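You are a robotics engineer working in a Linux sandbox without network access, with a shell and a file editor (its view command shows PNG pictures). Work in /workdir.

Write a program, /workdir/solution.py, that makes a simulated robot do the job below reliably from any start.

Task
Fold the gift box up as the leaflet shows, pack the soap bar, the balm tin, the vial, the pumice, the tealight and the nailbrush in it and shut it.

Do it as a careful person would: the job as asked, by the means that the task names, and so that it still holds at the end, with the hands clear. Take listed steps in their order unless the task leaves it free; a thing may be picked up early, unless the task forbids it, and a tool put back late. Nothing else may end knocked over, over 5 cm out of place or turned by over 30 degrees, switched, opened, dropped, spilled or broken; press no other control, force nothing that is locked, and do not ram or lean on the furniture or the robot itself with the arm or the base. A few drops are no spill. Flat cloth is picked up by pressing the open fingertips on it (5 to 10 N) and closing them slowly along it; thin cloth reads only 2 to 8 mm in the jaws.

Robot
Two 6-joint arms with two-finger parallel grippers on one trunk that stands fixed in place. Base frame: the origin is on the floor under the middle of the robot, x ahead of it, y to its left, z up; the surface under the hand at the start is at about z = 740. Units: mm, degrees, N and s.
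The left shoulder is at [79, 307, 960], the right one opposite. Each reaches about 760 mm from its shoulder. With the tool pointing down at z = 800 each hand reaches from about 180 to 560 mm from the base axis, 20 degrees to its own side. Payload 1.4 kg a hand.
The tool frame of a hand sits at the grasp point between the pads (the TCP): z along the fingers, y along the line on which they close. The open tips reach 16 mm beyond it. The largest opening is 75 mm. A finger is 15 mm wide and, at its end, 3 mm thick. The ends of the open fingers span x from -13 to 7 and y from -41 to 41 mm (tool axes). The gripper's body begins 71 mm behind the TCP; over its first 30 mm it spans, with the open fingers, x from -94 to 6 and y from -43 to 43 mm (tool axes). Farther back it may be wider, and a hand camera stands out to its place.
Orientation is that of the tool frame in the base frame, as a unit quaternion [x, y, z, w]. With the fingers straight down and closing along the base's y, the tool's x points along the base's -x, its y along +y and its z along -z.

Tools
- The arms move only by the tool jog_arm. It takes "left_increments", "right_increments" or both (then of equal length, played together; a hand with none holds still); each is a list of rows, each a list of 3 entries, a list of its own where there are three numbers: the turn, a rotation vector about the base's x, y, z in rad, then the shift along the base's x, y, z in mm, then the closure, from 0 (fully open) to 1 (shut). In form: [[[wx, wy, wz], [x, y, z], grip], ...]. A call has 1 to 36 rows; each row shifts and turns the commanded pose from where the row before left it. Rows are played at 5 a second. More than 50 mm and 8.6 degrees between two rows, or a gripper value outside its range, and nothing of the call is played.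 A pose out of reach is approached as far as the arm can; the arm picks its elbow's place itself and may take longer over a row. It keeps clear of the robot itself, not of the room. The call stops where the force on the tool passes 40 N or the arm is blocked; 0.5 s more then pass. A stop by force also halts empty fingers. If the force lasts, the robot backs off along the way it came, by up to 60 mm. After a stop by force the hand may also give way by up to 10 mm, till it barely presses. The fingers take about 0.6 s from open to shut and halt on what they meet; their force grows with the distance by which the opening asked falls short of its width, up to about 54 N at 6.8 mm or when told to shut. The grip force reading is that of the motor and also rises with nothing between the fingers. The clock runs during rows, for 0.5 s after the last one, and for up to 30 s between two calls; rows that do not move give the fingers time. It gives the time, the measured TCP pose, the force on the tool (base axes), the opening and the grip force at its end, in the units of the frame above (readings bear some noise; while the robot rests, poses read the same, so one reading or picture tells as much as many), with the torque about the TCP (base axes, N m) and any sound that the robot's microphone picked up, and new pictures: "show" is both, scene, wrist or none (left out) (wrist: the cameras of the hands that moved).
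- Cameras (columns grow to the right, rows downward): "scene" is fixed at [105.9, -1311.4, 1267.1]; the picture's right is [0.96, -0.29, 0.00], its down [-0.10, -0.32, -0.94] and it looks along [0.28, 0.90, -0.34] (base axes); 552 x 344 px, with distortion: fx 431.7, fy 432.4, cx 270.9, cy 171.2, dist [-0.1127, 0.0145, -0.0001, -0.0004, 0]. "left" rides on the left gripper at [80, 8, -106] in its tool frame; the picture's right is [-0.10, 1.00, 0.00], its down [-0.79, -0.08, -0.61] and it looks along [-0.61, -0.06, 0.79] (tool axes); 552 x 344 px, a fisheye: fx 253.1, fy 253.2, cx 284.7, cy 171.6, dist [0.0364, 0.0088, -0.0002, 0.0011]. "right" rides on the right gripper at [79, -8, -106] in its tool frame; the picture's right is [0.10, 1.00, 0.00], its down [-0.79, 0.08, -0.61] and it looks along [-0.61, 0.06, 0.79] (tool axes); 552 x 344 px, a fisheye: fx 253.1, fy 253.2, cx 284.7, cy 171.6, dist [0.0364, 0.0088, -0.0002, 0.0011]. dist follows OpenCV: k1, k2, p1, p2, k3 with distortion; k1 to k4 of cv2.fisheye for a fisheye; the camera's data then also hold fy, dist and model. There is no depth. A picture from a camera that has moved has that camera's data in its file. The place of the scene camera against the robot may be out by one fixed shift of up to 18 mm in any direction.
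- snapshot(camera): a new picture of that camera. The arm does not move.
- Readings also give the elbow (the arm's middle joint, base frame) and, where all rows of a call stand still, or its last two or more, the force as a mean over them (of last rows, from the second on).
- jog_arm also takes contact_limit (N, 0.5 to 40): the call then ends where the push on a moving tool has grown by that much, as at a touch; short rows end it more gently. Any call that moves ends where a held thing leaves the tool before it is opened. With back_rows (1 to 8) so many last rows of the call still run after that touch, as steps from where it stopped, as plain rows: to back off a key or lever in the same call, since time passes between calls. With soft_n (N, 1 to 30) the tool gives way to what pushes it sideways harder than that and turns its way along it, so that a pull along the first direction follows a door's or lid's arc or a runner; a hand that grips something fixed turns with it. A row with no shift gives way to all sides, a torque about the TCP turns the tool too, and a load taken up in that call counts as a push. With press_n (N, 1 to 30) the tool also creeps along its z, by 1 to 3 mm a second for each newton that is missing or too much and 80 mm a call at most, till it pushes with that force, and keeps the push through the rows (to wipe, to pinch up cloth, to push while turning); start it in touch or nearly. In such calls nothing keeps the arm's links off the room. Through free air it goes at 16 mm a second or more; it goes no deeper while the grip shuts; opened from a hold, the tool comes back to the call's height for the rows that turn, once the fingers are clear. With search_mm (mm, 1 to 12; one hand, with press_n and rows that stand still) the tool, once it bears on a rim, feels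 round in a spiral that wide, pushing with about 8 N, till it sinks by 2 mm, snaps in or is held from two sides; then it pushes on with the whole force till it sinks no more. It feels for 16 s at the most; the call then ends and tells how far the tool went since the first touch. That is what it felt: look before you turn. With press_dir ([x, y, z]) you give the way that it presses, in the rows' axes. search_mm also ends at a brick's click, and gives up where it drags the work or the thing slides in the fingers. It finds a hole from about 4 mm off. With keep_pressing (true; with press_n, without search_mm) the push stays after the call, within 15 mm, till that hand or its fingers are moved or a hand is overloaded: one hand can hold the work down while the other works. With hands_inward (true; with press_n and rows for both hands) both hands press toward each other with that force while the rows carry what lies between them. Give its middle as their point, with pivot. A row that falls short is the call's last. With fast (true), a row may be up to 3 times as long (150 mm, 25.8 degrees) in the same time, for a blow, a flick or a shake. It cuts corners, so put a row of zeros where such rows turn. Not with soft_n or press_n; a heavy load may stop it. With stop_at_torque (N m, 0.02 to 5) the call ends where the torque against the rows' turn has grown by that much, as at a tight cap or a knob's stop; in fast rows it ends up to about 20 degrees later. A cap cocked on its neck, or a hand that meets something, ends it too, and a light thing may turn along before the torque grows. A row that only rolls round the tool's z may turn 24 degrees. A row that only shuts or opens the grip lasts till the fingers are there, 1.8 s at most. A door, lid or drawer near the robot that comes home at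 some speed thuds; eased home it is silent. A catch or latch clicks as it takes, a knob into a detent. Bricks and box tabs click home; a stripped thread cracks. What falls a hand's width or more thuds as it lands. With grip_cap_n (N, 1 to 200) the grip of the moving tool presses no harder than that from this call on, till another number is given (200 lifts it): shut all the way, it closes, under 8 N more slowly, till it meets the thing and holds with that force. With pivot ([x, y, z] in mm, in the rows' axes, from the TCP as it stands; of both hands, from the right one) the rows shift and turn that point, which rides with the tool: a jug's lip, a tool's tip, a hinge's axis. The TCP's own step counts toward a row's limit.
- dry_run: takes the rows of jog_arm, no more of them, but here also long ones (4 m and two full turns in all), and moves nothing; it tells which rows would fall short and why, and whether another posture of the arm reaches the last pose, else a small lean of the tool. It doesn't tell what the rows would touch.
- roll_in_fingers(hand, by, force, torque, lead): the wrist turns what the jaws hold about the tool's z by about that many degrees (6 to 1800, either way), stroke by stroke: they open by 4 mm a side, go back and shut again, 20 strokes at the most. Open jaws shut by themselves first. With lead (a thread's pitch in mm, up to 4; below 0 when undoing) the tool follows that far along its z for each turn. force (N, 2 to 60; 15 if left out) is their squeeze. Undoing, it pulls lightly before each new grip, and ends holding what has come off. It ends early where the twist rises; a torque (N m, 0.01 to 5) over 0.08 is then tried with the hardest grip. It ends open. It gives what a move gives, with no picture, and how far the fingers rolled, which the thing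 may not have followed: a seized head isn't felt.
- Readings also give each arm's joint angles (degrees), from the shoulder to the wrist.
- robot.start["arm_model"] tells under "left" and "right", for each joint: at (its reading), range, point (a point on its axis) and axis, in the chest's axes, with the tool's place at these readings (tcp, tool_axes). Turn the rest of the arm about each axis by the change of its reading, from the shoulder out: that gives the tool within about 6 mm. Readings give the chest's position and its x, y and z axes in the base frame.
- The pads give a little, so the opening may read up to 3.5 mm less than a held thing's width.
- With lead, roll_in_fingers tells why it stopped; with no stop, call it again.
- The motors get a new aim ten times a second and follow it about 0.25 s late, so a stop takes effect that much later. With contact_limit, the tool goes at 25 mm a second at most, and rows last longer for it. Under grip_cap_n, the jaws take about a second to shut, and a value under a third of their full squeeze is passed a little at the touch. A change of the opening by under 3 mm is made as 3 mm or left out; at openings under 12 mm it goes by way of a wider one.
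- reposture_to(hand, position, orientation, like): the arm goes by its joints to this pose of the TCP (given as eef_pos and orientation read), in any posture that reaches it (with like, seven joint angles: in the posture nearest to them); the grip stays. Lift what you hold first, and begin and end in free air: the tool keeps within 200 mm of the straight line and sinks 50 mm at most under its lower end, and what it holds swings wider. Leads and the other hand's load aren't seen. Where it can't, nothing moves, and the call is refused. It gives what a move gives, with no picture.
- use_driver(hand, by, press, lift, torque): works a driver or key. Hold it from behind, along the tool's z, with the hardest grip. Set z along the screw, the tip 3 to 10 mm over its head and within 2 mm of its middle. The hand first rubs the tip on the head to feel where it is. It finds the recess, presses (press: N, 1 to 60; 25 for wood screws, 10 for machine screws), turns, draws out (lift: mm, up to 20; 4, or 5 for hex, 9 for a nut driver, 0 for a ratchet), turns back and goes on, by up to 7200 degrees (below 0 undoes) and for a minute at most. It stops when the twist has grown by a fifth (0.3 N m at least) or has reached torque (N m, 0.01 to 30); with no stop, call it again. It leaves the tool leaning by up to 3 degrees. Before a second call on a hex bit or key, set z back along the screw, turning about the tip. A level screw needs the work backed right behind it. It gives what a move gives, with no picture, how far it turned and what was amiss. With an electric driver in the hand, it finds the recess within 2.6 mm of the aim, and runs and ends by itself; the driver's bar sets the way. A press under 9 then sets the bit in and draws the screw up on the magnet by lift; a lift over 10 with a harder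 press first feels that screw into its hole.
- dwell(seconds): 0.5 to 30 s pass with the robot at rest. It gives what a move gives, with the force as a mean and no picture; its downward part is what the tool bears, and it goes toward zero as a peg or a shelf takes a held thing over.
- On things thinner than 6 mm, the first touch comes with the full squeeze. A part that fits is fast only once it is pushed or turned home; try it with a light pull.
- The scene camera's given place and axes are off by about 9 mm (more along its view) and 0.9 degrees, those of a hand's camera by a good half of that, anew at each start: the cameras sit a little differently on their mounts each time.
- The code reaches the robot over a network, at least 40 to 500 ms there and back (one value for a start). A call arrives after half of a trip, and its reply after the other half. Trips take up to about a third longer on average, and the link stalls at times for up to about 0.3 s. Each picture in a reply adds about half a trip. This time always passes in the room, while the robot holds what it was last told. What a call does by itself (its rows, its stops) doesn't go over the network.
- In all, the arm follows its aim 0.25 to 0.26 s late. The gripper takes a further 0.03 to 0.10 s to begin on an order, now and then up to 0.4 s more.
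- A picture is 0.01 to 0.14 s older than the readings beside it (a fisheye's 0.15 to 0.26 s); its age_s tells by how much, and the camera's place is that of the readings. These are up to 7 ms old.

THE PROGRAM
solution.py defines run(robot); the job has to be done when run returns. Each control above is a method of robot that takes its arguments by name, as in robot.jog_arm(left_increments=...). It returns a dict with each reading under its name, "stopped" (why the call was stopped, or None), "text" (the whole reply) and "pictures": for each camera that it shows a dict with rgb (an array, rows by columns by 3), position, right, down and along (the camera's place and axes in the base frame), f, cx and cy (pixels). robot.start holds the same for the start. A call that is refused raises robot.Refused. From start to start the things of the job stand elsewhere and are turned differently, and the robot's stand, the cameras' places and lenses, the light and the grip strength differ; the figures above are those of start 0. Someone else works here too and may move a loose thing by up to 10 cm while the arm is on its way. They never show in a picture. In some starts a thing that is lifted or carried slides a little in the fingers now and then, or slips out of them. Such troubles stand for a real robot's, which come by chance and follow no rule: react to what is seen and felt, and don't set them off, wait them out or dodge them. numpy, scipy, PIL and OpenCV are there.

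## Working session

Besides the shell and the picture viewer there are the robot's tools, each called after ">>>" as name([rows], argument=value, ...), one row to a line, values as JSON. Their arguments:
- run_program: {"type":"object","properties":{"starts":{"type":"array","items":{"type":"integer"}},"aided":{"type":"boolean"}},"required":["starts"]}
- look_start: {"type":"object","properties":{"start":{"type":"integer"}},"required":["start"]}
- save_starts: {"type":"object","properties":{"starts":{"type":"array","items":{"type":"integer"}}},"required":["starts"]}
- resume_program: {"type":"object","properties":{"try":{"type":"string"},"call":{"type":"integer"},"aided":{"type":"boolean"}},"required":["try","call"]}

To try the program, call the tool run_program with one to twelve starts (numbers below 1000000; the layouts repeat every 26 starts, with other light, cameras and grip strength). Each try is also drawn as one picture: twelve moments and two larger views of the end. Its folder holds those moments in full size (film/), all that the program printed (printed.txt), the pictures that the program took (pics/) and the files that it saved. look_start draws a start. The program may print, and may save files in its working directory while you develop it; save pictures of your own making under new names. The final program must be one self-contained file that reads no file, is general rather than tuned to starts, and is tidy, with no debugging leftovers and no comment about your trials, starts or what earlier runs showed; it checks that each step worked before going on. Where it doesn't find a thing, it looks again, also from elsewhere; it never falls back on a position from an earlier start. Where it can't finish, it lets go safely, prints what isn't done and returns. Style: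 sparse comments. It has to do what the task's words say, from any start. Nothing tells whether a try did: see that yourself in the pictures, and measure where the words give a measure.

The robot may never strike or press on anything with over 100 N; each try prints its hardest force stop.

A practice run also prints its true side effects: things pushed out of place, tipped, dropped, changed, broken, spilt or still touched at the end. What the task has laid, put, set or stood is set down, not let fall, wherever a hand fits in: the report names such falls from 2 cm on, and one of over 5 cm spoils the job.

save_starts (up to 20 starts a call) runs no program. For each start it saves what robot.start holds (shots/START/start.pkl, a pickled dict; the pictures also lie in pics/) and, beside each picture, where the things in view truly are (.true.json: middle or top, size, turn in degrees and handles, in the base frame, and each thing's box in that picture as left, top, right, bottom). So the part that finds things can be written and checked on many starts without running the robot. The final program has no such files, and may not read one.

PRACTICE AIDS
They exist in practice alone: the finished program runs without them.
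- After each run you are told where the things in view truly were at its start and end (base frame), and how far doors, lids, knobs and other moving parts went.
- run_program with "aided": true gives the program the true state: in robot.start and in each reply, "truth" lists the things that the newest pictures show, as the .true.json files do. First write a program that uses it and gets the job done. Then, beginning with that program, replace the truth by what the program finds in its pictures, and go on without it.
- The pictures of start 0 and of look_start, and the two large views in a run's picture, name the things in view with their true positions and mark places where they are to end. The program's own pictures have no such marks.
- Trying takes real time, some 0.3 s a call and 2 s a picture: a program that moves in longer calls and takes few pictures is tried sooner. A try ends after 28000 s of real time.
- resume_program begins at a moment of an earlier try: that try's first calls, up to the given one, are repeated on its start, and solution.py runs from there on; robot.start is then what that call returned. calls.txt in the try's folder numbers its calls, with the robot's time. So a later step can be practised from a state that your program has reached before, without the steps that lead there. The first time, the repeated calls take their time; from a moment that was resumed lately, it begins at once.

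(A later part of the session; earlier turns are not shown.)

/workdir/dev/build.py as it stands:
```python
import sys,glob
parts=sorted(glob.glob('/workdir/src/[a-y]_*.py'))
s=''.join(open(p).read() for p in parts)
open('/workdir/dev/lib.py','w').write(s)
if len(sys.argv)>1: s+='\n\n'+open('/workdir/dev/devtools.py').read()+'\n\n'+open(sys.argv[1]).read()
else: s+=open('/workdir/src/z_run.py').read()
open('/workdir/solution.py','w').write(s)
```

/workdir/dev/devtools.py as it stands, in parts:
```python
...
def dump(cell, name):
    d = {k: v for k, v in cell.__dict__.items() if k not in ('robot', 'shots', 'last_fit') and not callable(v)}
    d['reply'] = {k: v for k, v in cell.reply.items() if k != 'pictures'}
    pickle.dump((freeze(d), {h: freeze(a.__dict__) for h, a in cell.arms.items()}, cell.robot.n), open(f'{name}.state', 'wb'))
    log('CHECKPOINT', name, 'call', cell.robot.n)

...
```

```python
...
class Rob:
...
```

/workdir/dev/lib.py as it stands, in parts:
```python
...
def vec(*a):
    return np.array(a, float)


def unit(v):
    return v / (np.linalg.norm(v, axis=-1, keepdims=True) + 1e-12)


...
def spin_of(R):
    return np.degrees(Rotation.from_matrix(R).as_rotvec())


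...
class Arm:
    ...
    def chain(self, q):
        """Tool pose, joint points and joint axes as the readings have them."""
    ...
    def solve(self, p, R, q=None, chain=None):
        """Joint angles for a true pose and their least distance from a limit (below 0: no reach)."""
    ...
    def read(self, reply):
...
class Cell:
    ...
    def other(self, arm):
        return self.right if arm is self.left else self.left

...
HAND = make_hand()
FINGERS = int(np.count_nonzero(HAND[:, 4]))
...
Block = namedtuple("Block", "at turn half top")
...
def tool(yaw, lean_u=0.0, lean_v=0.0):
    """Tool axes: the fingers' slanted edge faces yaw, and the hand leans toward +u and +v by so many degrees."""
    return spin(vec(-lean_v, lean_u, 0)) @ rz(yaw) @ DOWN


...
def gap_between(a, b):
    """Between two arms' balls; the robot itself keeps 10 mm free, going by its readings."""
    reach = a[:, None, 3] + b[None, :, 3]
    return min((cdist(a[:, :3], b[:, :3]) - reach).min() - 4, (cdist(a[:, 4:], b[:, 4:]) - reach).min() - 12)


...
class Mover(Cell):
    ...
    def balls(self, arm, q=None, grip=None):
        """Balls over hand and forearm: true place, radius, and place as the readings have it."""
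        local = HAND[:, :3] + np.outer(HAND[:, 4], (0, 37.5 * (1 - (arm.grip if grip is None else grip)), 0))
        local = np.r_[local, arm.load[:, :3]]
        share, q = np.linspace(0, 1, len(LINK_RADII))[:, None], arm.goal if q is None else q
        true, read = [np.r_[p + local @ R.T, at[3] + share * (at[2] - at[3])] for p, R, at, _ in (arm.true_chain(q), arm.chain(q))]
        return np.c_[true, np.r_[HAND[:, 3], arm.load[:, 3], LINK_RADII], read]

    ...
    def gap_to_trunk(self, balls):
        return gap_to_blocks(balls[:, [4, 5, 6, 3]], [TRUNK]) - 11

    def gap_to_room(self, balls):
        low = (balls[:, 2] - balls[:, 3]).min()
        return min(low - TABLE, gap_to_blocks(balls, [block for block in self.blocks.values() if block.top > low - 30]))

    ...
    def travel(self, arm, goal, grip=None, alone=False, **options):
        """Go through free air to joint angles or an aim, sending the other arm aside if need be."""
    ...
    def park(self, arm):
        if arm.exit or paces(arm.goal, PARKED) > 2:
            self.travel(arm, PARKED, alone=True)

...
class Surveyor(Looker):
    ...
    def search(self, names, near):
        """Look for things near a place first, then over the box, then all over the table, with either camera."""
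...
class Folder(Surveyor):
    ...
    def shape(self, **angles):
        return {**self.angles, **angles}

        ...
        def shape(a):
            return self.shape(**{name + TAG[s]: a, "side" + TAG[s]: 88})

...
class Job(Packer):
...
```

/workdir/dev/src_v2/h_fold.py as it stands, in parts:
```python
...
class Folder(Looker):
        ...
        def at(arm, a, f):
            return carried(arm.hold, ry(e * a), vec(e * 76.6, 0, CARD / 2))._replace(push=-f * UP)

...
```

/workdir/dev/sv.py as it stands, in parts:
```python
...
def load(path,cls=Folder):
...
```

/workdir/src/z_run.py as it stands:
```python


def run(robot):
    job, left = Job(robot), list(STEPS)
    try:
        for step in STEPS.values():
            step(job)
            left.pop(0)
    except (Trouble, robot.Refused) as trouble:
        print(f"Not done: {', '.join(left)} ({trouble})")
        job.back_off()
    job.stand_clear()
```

View /workdir/runs/051_start5/film.png

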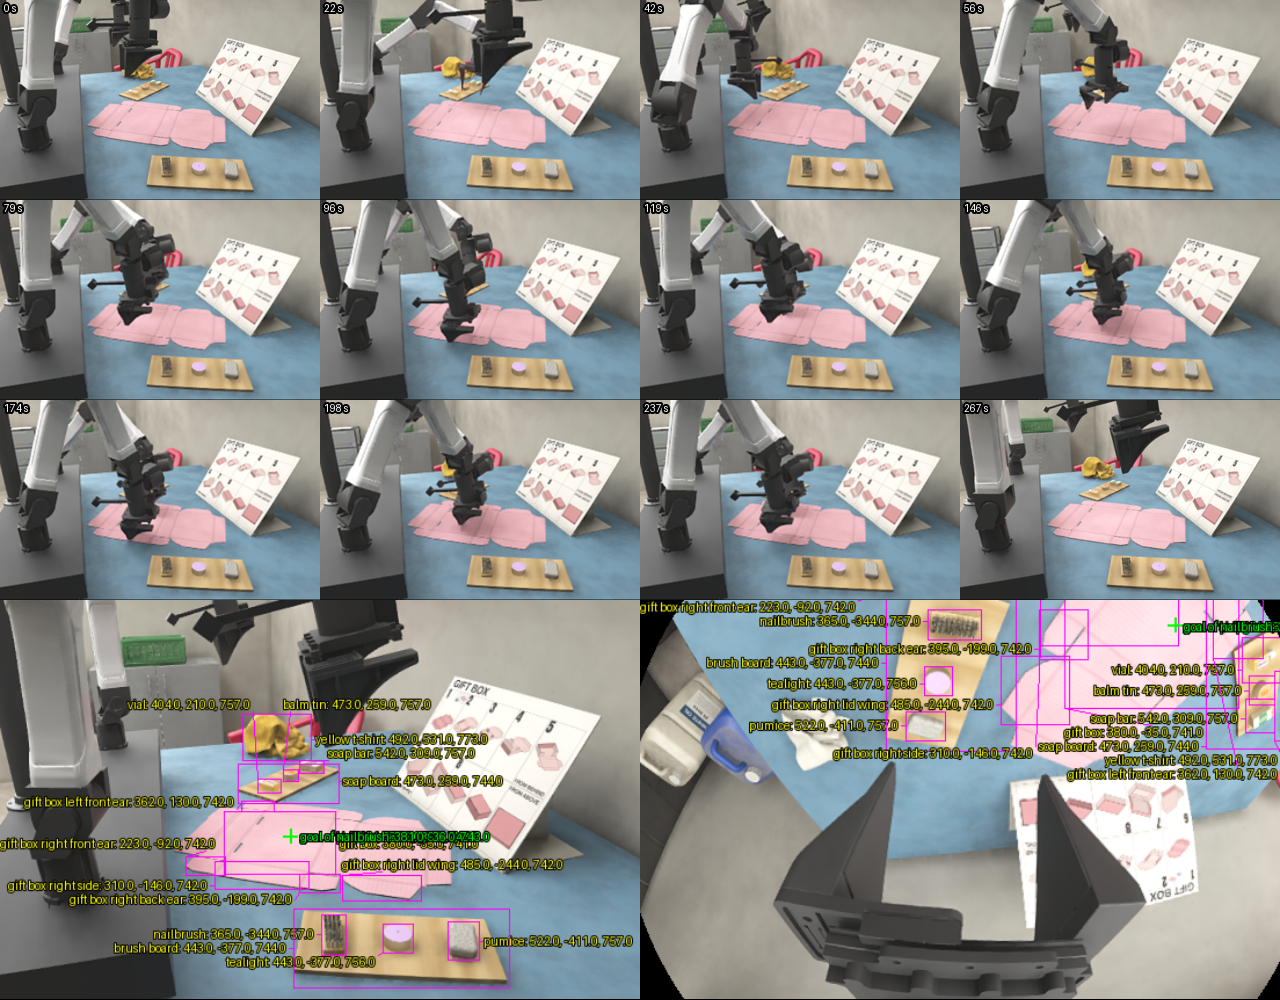

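```bash
cd /workdir && cat dev/p1.py; grep -l dry_run runs/*/solution.py | head; grep -h -A12 "dry" runs/00[0-9]_*/printed.txt | head -30 | cut -c1-250
```

```text
import sys,pickle; sys.path.insert(0,'/workdir/dev')
from lib import *
np.set_printoptions(precision=0,suppress=True,linewidth=190)
D=pickle.load(open('/workdir/runs/022_start1/probe.pkl','rb'))
V=[d for d in D if d[5] and 'body' in d[5][3] and d[5][2]>1]
def gap(P):
    X=np.c_[P[:,0]-155,P[:,2]-850]
    return np.linalg.norm(np.maximum(X,0),axis=1)+np.minimum(X.max(1),0)
xs=np.arange(-140,141,2.); ys=np.arange(-100,101,2.)
for z in range(10,-190,-10):
    G=np.array(np.meshgrid(xs,ys,[z],indexing='ij')).reshape(3,-1).T; keep=np.ones(len(G),bool)
    for d in V:
        if d[5][4]==1: keep&=gap(G@d[5][1].T+d[5][0])>9
    K=G[keep]
    if len(K): print(z,'x',K[:,0].min(),K[:,0].max(),'y',K[:,1].min(),K[:,1].max(),' ymin at x=-90..90:',np.array([K[K[:,0]==x,1].min() if (K[:,0]==x).any() else np.nan for x in range(-90,91,20)]))
res=[]
for d in V:
    p,R,_,_,g,_=d[5]
    L=HAND[:,:3]+np.outer(HAND[:,4],(0,37.5*(1-g),0)); gg=gap(L@R.T+p)-HAND[:,3]
    res.append((gg.min(),gg.argmin(),*d[:5],p[0],g))
res=np.array(res); print(np.percentile(res[:,0],[0,5,25,50,75,90,95,100])); print(res[np.argsort(-res[:,0])][:45:2])
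runs/017_start1/solution.py
runs/019_start1/solution.py
runs/022_start1/solution.py
```

```bash
cd /workdir && python -c "
import cv2,numpy as np
a=cv2.imread('runs/051_start5/film/06_119s.png'); b=cv2.imread('runs/051_start5/film/02_42s.png'); c=cv2.imread('start0/pics/000_scene.png')
print(a.shape,c.shape)
f=lambda i,x,y: cv2.resize(i[y:y+200,x:x+260],None,fx=2.5,fy=2.5,interpolation=cv2.INTER_CUBIC)
cv2.imwrite('tmp/m.png',np.hstack([f(a,100,30),f(b,60,0)]))"
```

```text
(400, 640, 3) (344, 552, 3)
```

View /workdir/tmp/m.png

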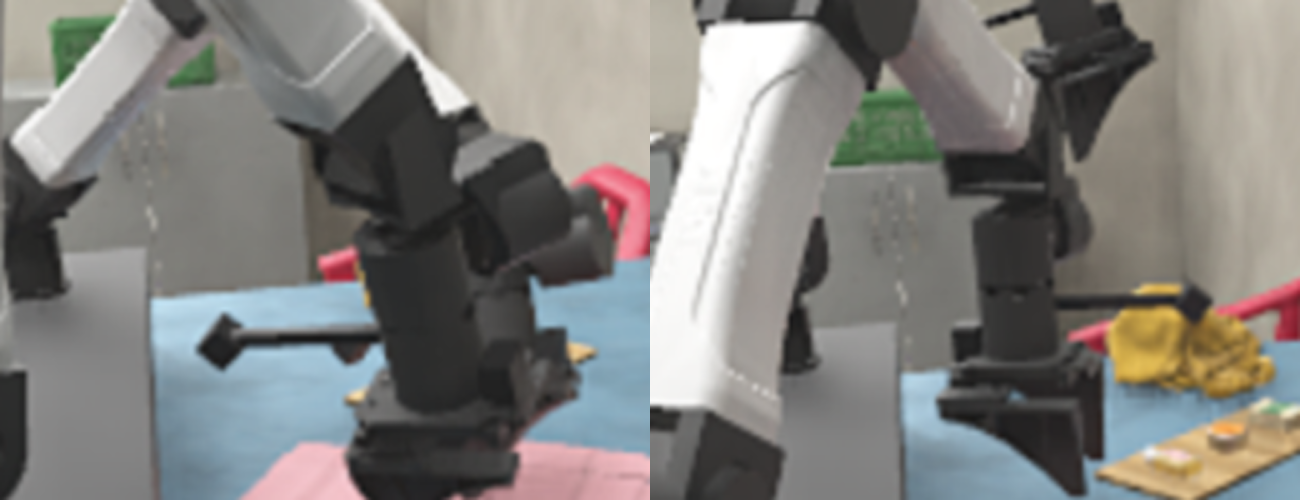

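```bash
cd /workdir && tail -45 runs/022_start1/solution.py | cut -c1-220; head -12 runs/022_start1/printed.txt | cut -c1-400; head -12 runs/019_start1/printed.txt | cut -c1-500
```

```text
        def note(self, arm, b):
            print(' plan', arm.name, *[None if o is None else np.round(o).astype(int).tolist() for o in b[1:]], round(b[0]))
        def peek(self):
            r = self.reply
            if true_box(r) is not None:
                b = truth_of(r)['gift box']; self.angles.update(true_angles(r))
                d = true_box(r) - self.box0; d[2] = wrap(d[2])
                d = self.cal0 + d - self.box
                if np.abs(d).max() > 1.5: print('peek moves box by', d)
                self.box = self.box + np.where(np.abs(d) > 1.5, d, 0)
    return Aided

def setup(robot, cls):
    cell = aided(cls)(Spy(robot))
    cell.box, cell.left.errors, cell.right.errors, cell.cover = pickle.load(open('/workdir/dev/cal1.pkl', 'rb'))
    cell.cal0, cell.box0 = cell.box.copy(), true_box(robot.start)
    L = pickle.load(open('/workdir/dev/layouts.pkl', 'rb'))[1]
    for k, b in enumerate(L['boards']): cell.blocks[k] = Block(b[:2], b[2], vec(130, 60), 748)
    for n, it in L['items'].items(): cell.blocks[n] = Block(it[:2], it[2], vec(30, 19), 767)
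    return cell

def A(at, R, point=TIP, grip=None, push=(0, 0, 0)):
    return Aim(vec(*at), R, point, grip, vec(*push))


import re
def limit(c, R1, p1, d, n=35, grip=1.0):
    arm = c.right; p0, R0 = arm.sent
    rows = [[np.radians(spin_of(R1 @ R0.T)).tolist(), (p1 - p0).tolist(), grip]] + [[[0, 0, 0], list(map(float, d)), grip]] * n
    t = c.robot.robot.dry_run(right_increments=rows)['text']
    m = re.search(r'\(row (\d+): ([^;]*); short by ([\d.]+)', t)
    if not m: return None
    k = int(m.group(1)); p = p1 + (k - 1) * vec(*d) - unit(vec(*d)) * float(m.group(3))
    return p, R1, k, m.group(2), grip, t
def run(robot):
    c = setup(robot, Folder); c.blocks = {'trunk': TRUNK}
    c.travel(c.right, Aim(vec(-20, -90, 120), tool(40), TIP, 1.0))
    rng = np.random.default_rng(1); out = []; t0 = time.time()
    for k in range(700):
        yaw = rng.uniform(-75, 165); lu, lv = (0, 0) if k % 3 == 0 else (rng.uniform(-45, 12), rng.uniform(-20, 15))
        y = rng.uniform(-290, -40); z = rng.uniform(757, 860); R = tool(yaw, lu, lv)
        if c.right.solve(vec(360, y, z), R, chain=c.right.chain)[1] < 1: continue
        r = limit(c, R, vec(360, y, z), (-6, 0, 0), grip=float(k % 5 > 0))
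        out.append((yaw, lu, lv, y, z, r))
    pickle.dump(out, open('probe.pkl', 'wb')); print(len(out), time.time() - t0)
642 219.6371021270752
tip top [120. -60. 876.] row20 the arm would meet the robot's bod mygap 11 ball 2
tip top2 [ 130. -150.  876.] row20 the arm would meet the robot's bod mygap 11 ball 2
cam down [200. -60. 754.] row18 the arm would meet the robot's bod mygap -12 ball 47
cam pitch20 [225. -60. 791.] row16 the arm would meet the robot's bod mygap -9 ball 47
cam pitch30 [240. -60. 813.] row8 the arm would meet the robot's bod mygap -7 ball 47
cam pitch30 x [314. -60. 760.] row9 the arm would meet the robot's bod mygap 47 ball 48
cam pitch10 x [274. -60. 765.] row13 the arm would meet the robot's bod mygap -3 ball 47
motor x [267. -20. 765.] row15 the arm would meet the robot's bod mygap 10 ball 38
motor x lean [347. -20. 765.] row1 joint 6 at its end (1 is at the sh mygap 51 ball 28
side x [227. -60. 757.] row23 the arm would meet the robot's bod mygap 25 ball 38
side x lean [210. -60. 757.] row26 the arm would meet the robot's bod mygap 31 ball 44
side x lean- [239. -60. 757.] row20 the arm would meet the robot's bod mygap 20 ball 44
```

```bash
cd /workdir && cat > dev/e11.py <<'E'
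import re
def run(robot):
    c = Job(robot); L, R = c.left, c.right
    seed = int(abs(robot.start['left_eef_pos'][0] * 1000 + robot.start['right_eef_pos'][1] * 10)) + int(robot.start['pictures']['left']['rgb'].sum() % 9973)
    rng = np.random.default_rng(seed); out = []; t0 = time.time()
    c.blocks['low'] = Block(vec(500, 0), 0, vec(900, 900), 760)
    def orient(s):
        return tool(s * rng.uniform(-170, 80), rng.uniform(-50, 25) if rng.random() < .7 else 0, s * rng.uniform(-15, 45) if rng.random() < .7 else 0)
    c.park(R); c.park(L)
    for i in range(45):
        A, B = (L, R) if i % 2 else (R, L)
        while True:
            q, room = A.solve(vec(rng.uniform(270, 480), A.side * rng.uniform(-20, 130), rng.uniform(830, 860)), orient(A.side), chain=A.chain)
            if room > 3 and c.gap_to_trunk(c.balls(A, q, 0)) > 15 and c.gap_to_room(c.balls(A, q, 0)) > 25: break
        try:
            c.park(B); gA = float(rng.choice([0, .5, 1, 1])); c.travel(A, q, gA)
        except Trouble as e: continue
        qA = A.solve(*A.sent, q, chain=A.chain)[0]; bA = c.balls(A, qA); pA = A.sent[0]; n = 0
        for j in range(400):
            Rb = orient(B.side); gB = float(rng.choice([0, .5, 1, 1]))
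            aim = pA + rng.uniform(-1, 1, 3) * (130, 20, 0) + (0, 0, rng.uniform(-30, 30) if rng.random() < .6 else rng.uniform(-70, 140))
            d = unit(vec(rng.normal() * .35, A.side, rng.normal() * .15)); q = None; p1 = None
            for t in np.arange(330, -60, -12.):
                q, room = B.solve(aim - t * d, Rb, q, chain=B.chain)
                if room < 2: break
                b = c.balls(B, q, gB)
                if c.gap_to_trunk(b) < 10: break
                if gap_between(b, bA) < 38: p1 = aim - t * d; break
            if p1 is None: continue
            p0, R0 = B.sent
            rows = [[np.radians(spin_of(Rb @ R0.T)).tolist(), (p1 - p0).tolist(), gB]] + [[[0, 0, 0], (3 * d).tolist(), gB]] * 35
            tx = robot.dry_run(**{B.name + '_increments': rows})['text']
            out.append((A.name, qA, A.q.copy(), gA, q, gB, p1, Rb, 3 * d, tx)); n += 1
            if n >= 26: break
    pickle.dump(out, open('probe.pkl', 'wb')); print(len(out), time.time() - t0)
    c.park(R); c.park(L)
E
python dev/build.py dev/e11.py
```

```text
(no output)
```

>>> run_program(starts=[1,2,3], aided=true)

```text
start 1: the program ran to its end; ended at 439 s after 1262 calls; force stops 0; side effects: none; picture: runs/052_start1/film.png
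truly, at the start (base frame, mm): gift box middle [362.0, -56.0, 741.0], turned -97.0 degrees; soap bar middle [357.0, 182.0, 757.0], turned -96.0 degrees; gift box inside top [364.0, -56.0, 743.0], turned -97.0 degrees; balm tin middle [440.0, 167.0, 757.0], turned -110.0 degrees; vial middle [524.0, 151.0, 757.0], turned -103.0 degrees; pumice middle [339.0, -346.0, 757.0], turned 59.0 degrees; tealight middle [418.0, -379.0, 756.0], turned 67.0 degrees; nailbrush middle [496.0, -413.0, 757.0], turned 73.0 degrees; yellow t-shirt middle [492.0, 481.0, 773.0], its own corners (two of the hem, then the upper outer ends) [[507.0, 525.0, 741.0], [512.0, 470.0, 741.0], [511.0, 382.0, 741.0], [441.0, 526.0, 741.0]], the middle of its top edge [490.0, 451.0, 797.0], 19% lying open; muslin middle [504.0, -653.0, 754.0], its own corners [[494.0, -583.0, 741.0], [440.0, -628.0, 741.0], [534.0, -691.0, 767.0], [579.0, -621.0, 741.0]], 22% lying open; brush board middle [418.0, -379.0, 744.0], turned 67.0 degrees; soap board middle [440.0, 167.0, 744.0], turned -100.0 degrees; gift box left front ear middle [276.0, 86.0, 741.0], turned to -0.0 degrees (shut 90.0, open 0.0); gift box left side middle [378.0, 74.0, 741.0], turned to 0.0 degrees (shut 90.0, open 0.0)
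truly, at the end (base frame, mm): gift box middle [362.0, -56.0, 741.0], turned -97.0 degrees; soap bar middle [357.0, 182.0, 757.0], turned -96.0 degrees; gift box inside top [364.0, -56.0, 743.0], turned -97.0 degrees; balm tin middle [440.0, 167.0, 757.0], turned -110.0 degrees; vial middle [524.0, 151.0, 757.0], turned -103.0 degrees; pumice middle [339.0, -346.0, 757.0], turned 59.0 degrees; tealight middle [418.0, -379.0, 756.0], turned 67.0 degrees; nailbrush middle [496.0, -413.0, 757.0], turned 73.0 degrees; brush board middle [418.0, -379.0, 744.0], turned 67.0 degrees; yellow t-shirt middle [492.0, 481.0, 773.0], its own corners (two of the hem, then the upper outer ends) [[507.0, 525.0, 741.0], [512.0, 470.0, 741.0], [511.0, 382.0, 741.0], [441.0, 526.0, 741.0]], the middle of its top edge [490.0, 451.0, 797.0], 19% lying open; gift box right side middle [347.0, -186.0, 741.0], turned to 0.0 degrees (shut 90.0, open 0.0); gift box right back ear middle [447.0, -198.0, 741.0], turned to 0.0 degrees (shut 90.0, open 0.0); soap board middle [440.0, 167.0, 744.0], turned -100.0 degrees; gift box right front ear middle [245.0, -174.0, 741.0], turned to -0.0 degrees (shut 90.0, open 0.0); gift box right lid wing middle [547.0, -199.0, 741.0], turned to 0.0 degrees (shut 90.0, open 0.0); gift box left front ear middle [276.0, 86.0, 741.0], turned to -0.0 degrees (shut 90.0, open 0.0)
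truly, parts that move: gift box left front ear turns from 90 (shut) to 0 (open) degrees: -0 at the start, -0 to -0 on the way, -0 at the end; gift box left side turns from 90 (shut) to 0 (open) degrees: 0 at the start, 0 to 0 on the way, 0 at the end; gift box right side turns from 90 (shut) to 0 (open) degrees: 0 at the start, 0 to 0 on the way, 0 at the end; gift box right back ear turns from 90 (shut) to 0 (open) degrees: 0 at the start, 0 to 0 on the way, 0 at the end; gift box right front ear turns from 90 (shut) to 0 (open) degrees: -0 at the start, -0 to -0 on the way, -0 at the end; gift box right lid wing turns from 90 (shut) to 0 (open) degrees: 0 at the start, 0 to 0 on the way, 0 at the end; gift box front wall turns from 90 (shut) to 0 (open) degrees: -0 at the start, -0 to -0 on the way, -0 at the end; gift box wall top turns from 90 (shut) to 0 (open) degrees: -0 at the start, -0 to -0 on the way, -0 at the end
1170 751.9782838821411

start 2: the program ran to its end; ended at 789 s after 1262 calls; force stops 0; side effects: none; picture: runs/052_start2/film.png
truly, at the start (base frame, mm): gift box middle [376.0, -50.0, 741.0], turned -102.0 degrees; soap bar middle [376.0, 200.0, 757.0], turned -36.0 degrees; gift box inside top [377.0, -50.0, 743.0], turned -102.0 degrees; balm tin middle [430.0, 266.0, 757.0], turned -50.0 degrees; vial middle [485.0, 331.0, 757.0], turned -43.0 degrees; pumice middle [357.0, -364.0, 757.0], turned 76.0 degrees; tealight middle [442.0, -373.0, 756.0], turned 84.0 degrees; nailbrush middle [526.0, -381.0, 757.0], turned 90.0 degrees; gift box left front ear middle [301.0, 99.0, 741.0], turned to -0.0 degrees (shut 90.0, open 0.0); gift box left side middle [402.0, 79.0, 741.0], turned to 0.0 degrees (shut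 90.0, open 0.0); gift box front wall middle [276.0, -29.0, 741.0], turned to -0.0 degrees (shut 90.0, open 0.0); gift box wall top middle [249.0, -24.0, 741.0], turned to -0.0 degrees (shut 90.0, open 0.0); gift box inner wall middle [222.0, -18.0, 741.0], turned to -0.0 degrees (shut 90.0, open 0.0); gift box left back ear middle [501.0, 59.0, 741.0], turned to 0.0 degrees (shut 90.0, open 0.0); soap board middle [430.0, 266.0, 744.0], turned -40.0 degrees; muslin middle [505.0, -603.0, 754.0], its own corners [[494.0, -533.0, 741.0], [440.0, -578.0, 741.0], [534.0, -641.0, 767.0], [579.0, -571.0, 741.0]], 22% lying open
truly, at the end (base frame, mm): gift box middle [376.0, -50.0, 741.0], turned -102.0 degrees; soap bar middle [376.0, 200.0, 757.0], turned -36.0 degrees; gift box inside top [377.0, -50.0, 743.0], turned -102.0 degrees; balm tin middle [430.0, 266.0, 757.0], turned -50.0 degrees; vial middle [485.0, 331.0, 757.0], turned -43.0 degrees; pumice middle [357.0, -364.0, 757.0], turned 76.0 degrees; tealight middle [442.0, -373.0, 756.0], turned 84.0 degrees; nailbrush middle [526.0, -381.0, 757.0], turned 90.0 degrees; brush board middle [442.0, -373.0, 744.0], turned 84.0 degrees; soap board middle [430.0, 266.0, 744.0], turned -40.0 degrees; gift box right side middle [349.0, -178.0, 741.0], turned to 0.0 degrees (shut 90.0, open 0.0); yellow t-shirt middle [492.0, 531.0, 773.0], its own corners (two of the hem, then the upper outer ends) [[507.0, 575.0, 741.0], [512.0, 520.0, 741.0], [511.0, 432.0, 741.0], [441.0, 576.0, 741.0]], the middle of its top edge [490.0, 501.0, 797.0], 19% lying open; gift box right back ear middle [448.0, -198.0, 741.0], turned to 0.0 degrees (shut 90.0, open 0.0); gift box right front ear middle [249.0, -157.0, 741.0], turned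 to -0.0 degrees (shut 90.0, open 0.0); gift box left front ear middle [301.0, 99.0, 741.0], turned to -0.0 degrees (shut 90.0, open 0.0); gift box right lid wing middle [548.0, -208.0, 741.0], turned to 0.0 degrees (shut 90.0, open 0.0)
truly, parts that move: gift box left front ear turns from 90 (shut) to 0 (open) degrees: -0 at the start, -0 to -0 on the way, -0 at the end; gift box left side turns from 90 (shut) to 0 (open) degrees: 0 at the start, 0 to 0 on the way, 0 at the end; gift box front wall turns from 90 (shut) to 0 (open) degrees: -0 at the start, -0 to -0 on the way, -0 at the end; gift box wall top turns from 90 (shut) to 0 (open) degrees: -0 at the start, -0 to -0 on the way, -0 at the end; gift box inner wall turns from 90 (shut) to 0 (open) degrees: -0 at the start, -0 to -0 on the way, -0 at the end; gift box left back ear turns from 90 (shut) to 0 (open) degrees: 0 at the start, 0 to 0 on the way, 0 at the end; gift box back wall turns from 90 (shut) to 0 (open) degrees: -0 at the start, -0 to -0 on the way, -0 at the end; gift box right side turns from 90 (shut) to 0 (open) degrees: 0 at the start, 0 to 0 on the way, 0 at the end
1170 977.9931139945984

start 3: the program ran to its end; ended at 743 s after 1262 calls; force stops 0; side effects: none; picture: runs/052_start3/film.png
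truly, at the start (base frame, mm): gift box middle [342.0, 39.0, 741.0], turned -69.0 degrees; soap bar middle [406.0, 335.0, 757.0], turned -89.0 degrees; gift box inside top [344.0, 39.0, 743.0], turned -69.0 degrees; balm tin middle [491.0, 331.0, 757.0], turned -103.0 degrees; vial middle [575.0, 326.0, 757.0], turned -96.0 degrees; pumice middle [570.0, -266.0, 757.0], turned -106.0 degrees; tealight middle [486.0, -255.0, 756.0], turned -98.0 degrees; nailbrush middle [402.0, -243.0, 757.0], turned -92.0 degrees; muslin middle [505.0, -503.0, 754.0], its own corners [[494.0, -433.0, 741.0], [440.0, -478.0, 741.0], [534.0, -541.0, 767.0], [579.0, -471.0, 741.0]], 22% lying open; yellow t-shirt middle [492.0, 631.0, 773.0], its own corners (two of the hem, then the upper outer ends) [[507.0, 675.0, 741.0], [512.0, 620.0, 741.0], [511.0, 532.0, 741.0], [441.0, 676.0, 741.0]], the middle of its top edge [490.0, 601.0, 797.0], 19% lying open; brush board middle [486.0, -255.0, 744.0], turned -98.0 degrees; soap board middle [491.0, 331.0, 744.0], turned -93.0 degrees; gift box left back ear middle [388.0, 198.0, 741.0], turned to 0.0 degrees (shut 90.0, open 0.0); gift box right front ear middle [295.0, -121.0, 741.0], turned to -0.0 degrees (shut 90.0, open 0.0); gift box left side middle [294.0, 161.0, 741.0], turned to 0.0 degrees (shut 90.0, open 0.0); gift box left lid wing middle [485.0, 224.0, 741.0], turned to 0.0 degrees (shut 90.0, open 0.0)
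truly, at the end (base frame, mm): gift box middle [342.0, 39.0, 741.0], turned -69.0 degrees; soap bar middle [406.0, 335.0, 757.0], turned -89.0 degrees; gift box inside top [344.0, 39.0, 743.0], turned -69.0 degrees; balm tin middle [491.0, 331.0, 757.0], turned -103.0 degrees; vial middle [575.0, 326.0, 757.0], turned -96.0 degrees; pumice middle [570.0, -266.0, 757.0], turned -106.0 degrees; tealight middle [486.0, -255.0, 756.0], turned -98.0 degrees; nailbrush middle [402.0, -243.0, 757.0], turned -92.0 degrees; soap board middle [491.0, 331.0, 744.0], turned -93.0 degrees; brush board middle [486.0, -255.0, 744.0], turned -98.0 degrees; gift box left back ear middle [388.0, 198.0, 741.0], turned to 0.0 degrees (shut 90.0, open 0.0); muslin middle [505.0, -503.0, 754.0], its own corners [[494.0, -433.0, 741.0], [440.0, -478.0, 741.0], [534.0, -541.0, 767.0], [579.0, -471.0, 741.0]], 22% lying open; gift box left lid wing middle [485.0, 224.0, 741.0], turned to 0.0 degrees (shut 90.0, open 0.0); gift box left side middle [294.0, 161.0, 741.0], turned to 0.0 degrees (shut 90.0, open 0.0); gift box right front ear middle [295.0, -121.0, 741.0], turned to -0.0 degrees (shut 90.0, open 0.0); gift box left front ear middle [199.0, 123.0, 741.0], turned to -0.0 degrees (shut 90.0, open 0.0)
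truly, parts that move: gift box left back ear turns from 90 (shut) to 0 (open) degrees: 0 at the start, 0 to 0 on the way, 0 at the end; gift box right front ear turns from 90 (shut) to 0 (open) degrees: -0 at the start, -0 to -0 on the way, -0 at the end; gift box left side turns from 90 (shut) to 0 (open) degrees: 0 at the start, 0 to 0 on the way, 0 at the end; gift box left lid wing turns from 90 (shut) to 0 (open) degrees: 0 at the start, 0 to 0 on the way, 0 at the end; gift box right side turns from 90 (shut) to 0 (open) degrees: 0 at the start, 0 to 0 on the way, 0 at the end; gift box left front ear turns from 90 (shut) to 0 (open) degrees: -0 at the start, -0 to -0 on the way, -0 at the end; gift box front wall turns from 90 (shut) to 0 (open) degrees: -0 at the start, -0 to -0 on the way, -0 at the end; gift box wall top turns from 90 (shut) to 0 (open) degrees: -0 at the start, -0 to -0 on the way, -0 at the end
1170 920.1410911083221
```

```bash
cd /workdir && cat > dev/p2.py <<'E'
from ghost import *
import re,collections
c=Job(Rob(1)); out=[]; why=collections.Counter()
for s in (1,2,3):
    for an,qA,qAm,gA,q,gB,p1,Rb,d,tx in pickle.load(open(f'runs/052_start{s}/probe.pkl','rb')):
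        m=re.search(r'\(row (\d+): ([^;]*); short by ([\d.]+) mm and ([\d.]+)',tx)
        A=c.arms[an]; B=c.other(A)
        if not m: why['none']+=1; k=None
        else: why[m.group(2)[:30]+('@1' if m.group(1)=='1' else '')]+=1
        if m and 'other arm' in m.group(2) and m.group(1)!='1':
            k=int(m.group(1)); p=p1+(k-1)*d-unit(d)*float(m.group(3)); qb,room=B.solve(p,Rb,q,chain=B.chain)
            if room>0: out.append((an,qA,qAm,gA,qb,gB,float(m.group(3)),float(m.group(4))))
print(why); print(tx); pickle.dump(out,open('dev/probe2.pkl','wb'))
g=[];pair=[]
for an,qA,qAm,gA,qb,gB,sh,sd in out:
    A=c.arms[an]; B=c.other(A); a,b=c.balls(A,qA,gA),c.balls(B,qb,gB)
    D=cdist(a[:,4:],b[:,4:])-a[:,None,3]-b[None,:,3]; g.append(D.min()); pair.append(np.unravel_index(D.argmin(),D.shape))
g=np.array(g); print(len(g),np.percentile(g,[0,1,5,25,50,75,90,95,99,100]))
print(np.percentile([o[6] for o in out],[0,5,50,95,100]),np.percentile([o[7] for o in out],[0,5,50,95,100]))
print(collections.Counter(int(k) for p,x in zip(pair,g) if x>16 for k in p).most_common(20))
for k,b in enumerate(HAND[FINGERS:]): print(k+FINGERS,b[:4],end='; ')
print(); A=c.right; print(A.points,A.axes,A.zero,A.p0,A.R0)
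E
python dev/p2.py
```

```text
Counter({'the arm would meet the other a': 2105, 'none': 1093, 'joint 4 at its end (1 is at th': 146, "the arm can't take that pose f": 57, 'the arm would meet the other a@1': 55, 'joint 6 at its end (1 is at th': 34, "the arm would meet the robot's": 11, 'the arm is stretched': 6, "the arm would meet the robot's@1": 3})
left hand would fall short: row 18, 19, 20, 21, 22, 23, 24, 25, 26, 27, 28, 29, 30, 31, 32, 33, 34, 35, 36 (row 18: the arm would meet the other arm; short by 5.0 mm and 0.0 degrees; no clear posture reaches the last pose from here; it does with the tool turned by [-26.0, 2.0, -15.0] degrees about the base axes)
2097 [-42. -31. -26. -15.  -1.  15.  29.  36.  46.  51.]
[3. 3. 5. 6. 7.] [0. 0. 0. 0. 1.]
[(52, 148), (48, 130), (38, 98), (53, 94), (47, 89), (36, 82), (50, 54), (49, 49), (46, 36), (45, 33), (55, 27), (37, 15), (44, 15), (15, 10), (14, 9), (35, 9), (17, 8), (42, 7), (33, 7), (18, 7)]
36 [-79. -28. -86.  19.]; 37 [-79.   0. -86.  19.]; 38 [-79.  28. -86.  19.]; 39 [-44. -28. -86.  19.]; 40 [-44.   0. -86.  19.]; 41 [-44.  28. -86.  19.]; 42 [ -9. -28. -86.  19.]; 43 [ -9.   0. -86.  19.]; 44 [ -9.  28. -86.  19.]; 45 [-79. -10. -60.  16.]; 46 [-79.  10. -60.  16.]; 47 [ -66.  -47. -115.   16.]; 48 [ -66.   47. -115.   16.]; 49 [ -22.  -47. -115.   16.]; 50 [ -22.   47. -115.   16.]; 51 [ -44.    0. -125.   36.]; 52 [ -44.    0. -166.   46.]; 53 [  72.    0. -128.   26.]; 54 [  30.    0. -135.   22.]; 
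[[  60. -300.  919.]
 [  74. -314.  960.]
 [ 145. -391. 1202.]
 [ 317. -575. 1193.]
 [ 344. -604. 1120.]
 [ 317. -576. 1084.]] [[ 0.  0.  1.]
 [ 1.  1.  0.]
 [ 1.  1.  0.]
 [ 1.  1.  0.]
 [-1.  1. -0.]
 [-0. -0. -1.]] [-47.  23.  83.  74.  91. -47.] [ 272. -579.  954.] [[-1.  0. -0.]
 [ 0.  1. -0.]
 [ 0. -0. -1.]]
```

```bash
cd /workdir && cat > dev/p3.py <<'E'
from ghost import *
import re
c=Job(Rob(1))
def frames(arm,q,g):
    p,R,P,A=arm.chain(q); F=[]
    def fr(o,x,z):
        z=unit(z-x*(x@z)); return np.c_[x,np.cross(z,x),z,o]
    F=[fr(P[1],A[1],P[2]-P[1]),fr(P[3],A[2],P[3]-P[2]),fr(P[3],A[3],A[4]),fr(P[4],A[4],A[5]),np.c_[R,p]]
    w=37.5*(1-g); F+=[np.c_[R,p+R[:,1]*w],np.c_[R*(1,-1,1),p-R[:,1]*w]]
    return np.array(F)
if __name__=='__main__':
    rng=np.random.default_rng(0); FA=[];FB=[];kind=[]
    for s in (1,2,3):
        for an,qA,qAm,gA,q,gB,p1,Rb,d,tx in pickle.load(open(f'runs/052_start{s}/probe.pkl','rb')):
            m=re.search(r'\(row (\d+): ([^;]*); short by ([\d.]+) mm and ([\d.]+)',tx)
            A=c.arms[an]; B=c.other(A); k=int(m.group(1)) if m else 37
            if k==1: continue
            L=[]
            if m and 'other arm' in m.group(2): L.append((p1+(k-1)*d-unit(d)*float(m.group(3)),1))
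            for j in range(0,k-3,5): L.append((p1+j*d,0))
            for p,kd in L:
                qb,room=B.solve(p,Rb,q,chain=B.chain)
                if room>-50: FA.append(frames(A,qA,gA)); FB.append(frames(B,qb,gB)); kind.append(kd)
    pickle.dump((np.array(FA),np.array(FB),np.array(kind)),open('dev/probe3.pkl','wb')); print(len(kind),sum(kind))
    for a in (c.left,c.right):
        F=frames(a,a.q,1); P=a.chain(a.q)[2]
        for k in range(5): print(k,[np.round((P[j]-F[k][:,3])@F[k][:,:3]).tolist() for j in range(max(0,k),min(6,k+3))])
E
python dev/p3.py
```

```text
19343 2104
0 [[0.0, 16.0, -43.0], [0.0, 0.0, 0.0], [0.0, -0.0, 264.0]]
1 [[-0.0, -264.0, -247.0], [0.0, -0.0, -252.0], [0.0, 0.0, 0.0]]
2 [[0.0, 32.0, -250.0], [0.0, 0.0, 0.0], [-0.0, -74.0, 39.0]]
3 [[-39.0, 1.0, 74.0], [0.0, 0.0, 0.0], [-39.0, 0.0, -35.0]]
4 [[-81.0, 15.0, -166.0], [-44.0, 0.0, -131.0]]
0 [[-0.0, 2.0, -45.0], [0.0, 0.0, 0.0], [-0.0, 0.0, 264.0]]
1 [[0.0, -246.0, -348.0], [-0.0, -0.0, -252.0], [0.0, 0.0, 0.0]]
2 [[-0.0, -12.0, 252.0], [0.0, 0.0, 0.0], [-0.0, 74.0, -39.0]]
3 [[39.0, -1.0, -74.0], [0.0, 0.0, 0.0], [39.0, -0.0, 35.0]]
4 [[-71.0, -28.0, -166.0], [-44.0, 0.0, -131.0]]
```

```bash
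cd /workdir && python - <<'E'
s=open('dev/p3.py').read()
s=s.replace("    F=[fr(P[1]","    a5=A[4]*np.sign(A[4]@(P[4]-P[3]))\n    F=[fr(P[1]").replace("fr(P[3],A[3],A[4]),fr(P[4],A[4],A[5])","fr(P[3],A[3],a5),fr(P[4],a5,R[:,2])")
open('dev/p3.py','w').write(s)
E
python dev/p3.py | tail -5
cat > dev/p4.py <<'E'
from ghost import *
FA,FB,kind=pickle.load(open('dev/probe3.pkl','rb')); FA=FA.astype(np.float32); FB=FB.astype(np.float32)
def expand(B):
    f=B[:,0]==5; return np.r_[B,B[f]+(1,0,0,0,0)],np.r_[np.arange(len(B)),np.flatnonzero(f)]
def world(F,E):
    G=F[:,E[:,0].astype(int)]; return np.einsum('nkij,kj->nki',G[...,:3],E[:,1:4].astype(np.float32))+G[...,3],G[...,:3]
def gaps(B,idx):
    E,src=expand(B); (a,Ra),(b,Rb)=world(FA[idx],E),world(FB[idx],E)
    D=np.sqrt(np.maximum((a**2).sum(-1)[:,:,None]+(b**2).sum(-1)[:,None]-2*a@b.transpose(0,2,1),1e-3))-E[:,4][:,None]-E[:,4]
    return D,a,b,Ra,Rb,src
FA[...,3]-=(380,0,900); FB[...,3]-=(380,0,900)
def fit(B,steps,lr=0.5,T=2.0,seed=0):
    rng=np.random.default_rng(seed); m=0;v=0; I1=np.flatnonzero(kind==1); I0=np.flatnonzero(kind==0)
    for it in range(steps):
        idx=np.r_[rng.choice(I1,128),rng.choice(I0,128)]; D,a,b,Ra,Rb,src=gaps(B,idx)
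        g=D.min((1,2)); W=np.exp(-(D-g[:,None,None])/T); W/=W.sum((1,2),keepdims=True)
        e=np.where(kind[idx]==1,g-10,np.minimum(g-10,0)); e=np.clip(e,-3,6); W=W*e[:,None,None]
        U=unit(a[:,:,None]-b[:,None]); ga=np.einsum('nab,nabi->nai',W,U); gb=-np.einsum('nab,nabi->nbi',W,U)
        G=np.c_[np.einsum('nkij,nki->kj',Ra,ga)+np.einsum('nkij,nki->kj',Rb,gb),-W.sum((0,2))-W.sum((0,1))]
        GG=np.zeros((len(B),4)); np.add.at(GG,src,G); m=.9*m+.1*GG; v=.99*v+.01*GG**2
        B[:,1:]-=lr*(1-it/steps)*m/(np.sqrt(v/(1-.99**(it+1)))+.3); B[:,4]=np.maximum(B[:,4],1)
    return B
def report(B):
    g=[];pr=[]
    for k in range(0,len(kind),1000):
        D,*_,src=gaps(B,np.arange(k,min(len(kind),k+1000))); g.append(D.min((1,2))); j=D.reshape(len(D),-1).argmin(1); pr.append(np.c_[src[j//D.shape[1]],src[j%D.shape[1]]])
    g=np.concatenate(g); pr=np.concatenate(pr); np.set_printoptions(precision=1)
    print('edge',np.percentile(g[kind==1],[0,1,5,25,50,75,95,99,100]),'free',np.percentile(g[kind==0],[0,.1,1,5]))
    return np.bincount(pr[kind==1].ravel(),minlength=len(B))
if __name__=='__main__':
    rng=np.random.default_rng(0)
    B=[(0,0,0,z,35) for z in (130,200,264)]+[(1,0,0,z,32) for z in (-250,-190,-140,-90,-45)]+[(1,x,0,0,30) for x in (-20,20)]
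    B+=[(2,x,y,z,20) for x in (-20,20) for y,z in ((0,0),(-40,20),(-74,0),(-74,39),(-74,70))]+[(3,x,y,z,20) for x,y,z in ((0,0,0),(-39,15,0),(-39,-15,0),(-60,0,0),(-39,0,25))]
    B+=[(4,x,y,z,15) for x in (-80,-44,-10) for y in (-40,0,40) for z in (-80,-110)]+[(4,72,0,-128,10),(4,30,0,-135,8)]
    B+=[(5,x,y,z,r) for x,y,z,r in ((0,2,12,3),(0,4,-10,4),(-20,4,-10,4),(-5,10,-35,8),(-40,8,-35,8),(-5,15,-55,10),(-60,12,-55,10))]
    B=np.array(B,float); report(B); B=fit(B,1500,0.8,3); n=report(B); B=fit(B,1000,0.3,1,1); n=report(B)
    np.set_printoptions(precision=0); print(np.c_[B,n][n>3]); pickle.dump(B[n>0],open('dev/balls.pkl','wb'))
E
time python dev/p4.py
```

```text
0 [[-0.0, 2.0, -45.0], [0.0, 0.0, 0.0], [-0.0, 0.0, 264.0]]
1 [[0.0, -246.0, -348.0], [-0.0, -0.0, -252.0], [0.0, 0.0, 0.0]]
2 [[-0.0, 12.0, -252.0], [0.0, 0.0, 0.0], [-0.0, -74.0, 39.0]]
3 [[-39.0, 1.0, -74.0], [0.0, 0.0, 0.0], [-39.0, 0.0, 35.0]]
4 [[-71.0, -28.0, -166.0], [-44.0, 0.0, -131.0]]
edge [-28.  -23.5 -19.6 -10.8  -2.7   5.3  19.1  30.8  45.4] free [-28.2 -24.3 -19.  -11.3]
edge [-11.2   0.3   4.3   7.7   9.6  11.7  15.1  19.6  34. ] free [-15.3  -1.5   3.1   7.6]
edge [-11.9   0.4   4.5   7.7   9.6  11.4  14.9  19.2  32.6] free [-16.   -1.7   3.3   7.6]
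[[   0.   -5.   -9.  244.   44.    5.]
 [   1.    2.   48. -227.   77.   16.]
 [   1.    5.    1. -118.   16.    4.]
 [   1.   -2.   31.  -97.   33.   16.]
 [   1.   -2.    8.  -36.   38.   20.]
 [   1.  -14.    6.   -1.   31.   58.]
 [   1.    8.  -16.   -3.   32.   40.]
 [   2.  -25.  -20.   10.   18.  115.]
 [   2.   -1.  -38.   47.   23.   34.]
 [   2.  -27.  -26.  -21.    9.   19.]
 [   2.  -22.  -73.   18.    5.   31.]
 [   2.  -11.  -86.   80.   14.  694.]
 [   2.   12.    7.    7.   31.   45.]
 [   2.   -1.  -52.   69.   25.  571.]
 [   2.   24.  -17.   10.   19.  109.]
 [   2.   23.  -55.   24.    5.   23.]
 [   2.   17.  -82.   83.   10.  586.]
 [   3.   16.    0.   -2.   25.  179.]
 [   3.  -43.   17.   10.    9.   34.]
 [   3.  -54.  -15.    7.   11.   25.]
 [   3.  -48.    0.  -20.   21.   21.]
 [   3.  -31.   -5.   11.   20.   59.]
 [   4.  -92.  -42.  -73.    1.  125.]
 [   4.  -66.  -20. -114.    1.   17.]
 [   4.  -97.   -3.  -74.    1.   94.]
 [   4.  -92.   -7. -114.    1.   58.]
 [   4.  -94.   31.  -71.    1.  101.]
 [   4.  -87.   19.  -96.    1.   59.]
 [   4.  -29.  -45.  -74.    1.   40.]
 [   4.  -25.  -16. -144.    1.    7.]
 [   4.  -49.   -7. -106.    1.    6.]
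 [   4.  -58.   44.  -94.    1.   53.]
 [   4.  -50.   23. -123.    1.   18.]
 [   4.   -5.  -31.  -89.    1.   25.]
 [   4.  -40.  -28. -128.    1.   24.]
 [   4.   -5.    6. -114.    1.   13.]
 [   4.  -21.  -23. -100.    1.    8.]
 [   4.  -29.   40.  -63.    1.   41.]
 [   4.  -25.   32. -102.    1.   25.]
 [   4.   96.    2. -127.    3.  243.]
 [   4.   39.    0. -124.    1.   39.]
 [   5.   26.   35.   39.    1.   35.]
 [   5.    6.   -3.  -37.    1.   43.]
 [   5.  -22.   47.   -2.    1.   81.]
 [   5.   -3.  -36.  -54.    1.   45.]
 [   5.  -38.    1.  -56.    1.   31.]
 [   5.    9.   16.  -82.    1.   69.]
 [   5.  -88.   19.  -44.    1.  198.]]
real	2m5.170s
user	2m4.766s
sys	0m0.556s
```

```bash
cd /workdir && cat > dev/p5.py <<'E'
from p3 import *
import p4
B=np.array([b for b in pickle.load(open('dev/balls.pkl','rb')) if b[0]!=5]+[(5,x,y,z,r) for x,y,z,r in ((4,1,14,2),(-6,1,14,2),(3,4,-10,4),(-28,3,-10,3),(0,8,-35,7),(-50,6,-35,6),(0,15,-55,8),(-86,17,-46,3))],float)
E,src=p4.expand(B); rows=[]
for s in (1,2,3):
    last={'left':0.,'right':0.}
    for an,qA,qAm,gA,q,gB,p1,Rb,d,tx in pickle.load(open(f'runs/052_start{s}/probe.pkl','rb')):
        last[an]=gA
        m=re.search(r'\(row (\d+): ([^;]*); short by ([\d.]+) mm and ([\d.]+)',tx)
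        if not(m and 'other arm' in m.group(2)) or m.group(1)=='1': continue
        A=c.arms[an]; Bm=c.other(A); k=int(m.group(1)); qb,room=Bm.solve(p1+(k-1)*d-unit(d)*float(m.group(3)),Rb,q,chain=Bm.chain); r=[]
        for ga,gb,qa in ((gA,gB,qA),(gA,last[Bm.name],qA),(0,0,qA),(gA,0,qA),(1,1,qA),(gA,last[Bm.name],qAm)):
            a=p4.world(frames(A,qa,ga)[None],E)[0][0]; b=p4.world(frames(Bm,qb,gb)[None],E)[0][0]
            r.append((cdist(a,b)-E[:,4][:,None]-E[:,4]).min())
        rows.append(r)
rows=np.array(rows); f=np.ptp(rows[:,:5],axis=1)>3; print(f.sum())
for k in range(6): print(k,np.percentile(rows[f,k],[1,5,25,50,75,95,99]),np.percentile(rows[~f,k],[1,5,25,50,75,95,99]))
E
cd dev && sed -i "s#open('dev/#open('/workdir/dev/#g; s#open(f'runs#open(f'/workdir/runs#" p3.py p4.py p5.py && python p5.py
```

```text
867
0 [-10.  -3.   3.   8.  11.  16.  28.] [ 1.  4.  7.  9. 11. 15. 19.]
1 [-7. -2.  4.  8. 11. 15. 18.] [ 1.  4.  7.  9. 11. 15. 18.]
2 [-13.  -7.   0.   4.   8.  14.  18.] [ 1.  4.  7.  9. 11. 15. 18.]
3 [-13.  -7.   1.   6.  10.  14.  18.] [ 1.  4.  7.  9. 11. 15. 18.]
4 [-4. -0.  6.  9. 12. 21. 40.] [ 1.  4.  7.  9. 11. 15. 19.]
5 [-6. -3.  4.  9. 11. 15. 19.] [ 0.  4.  8. 10. 12. 15. 19.]
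```

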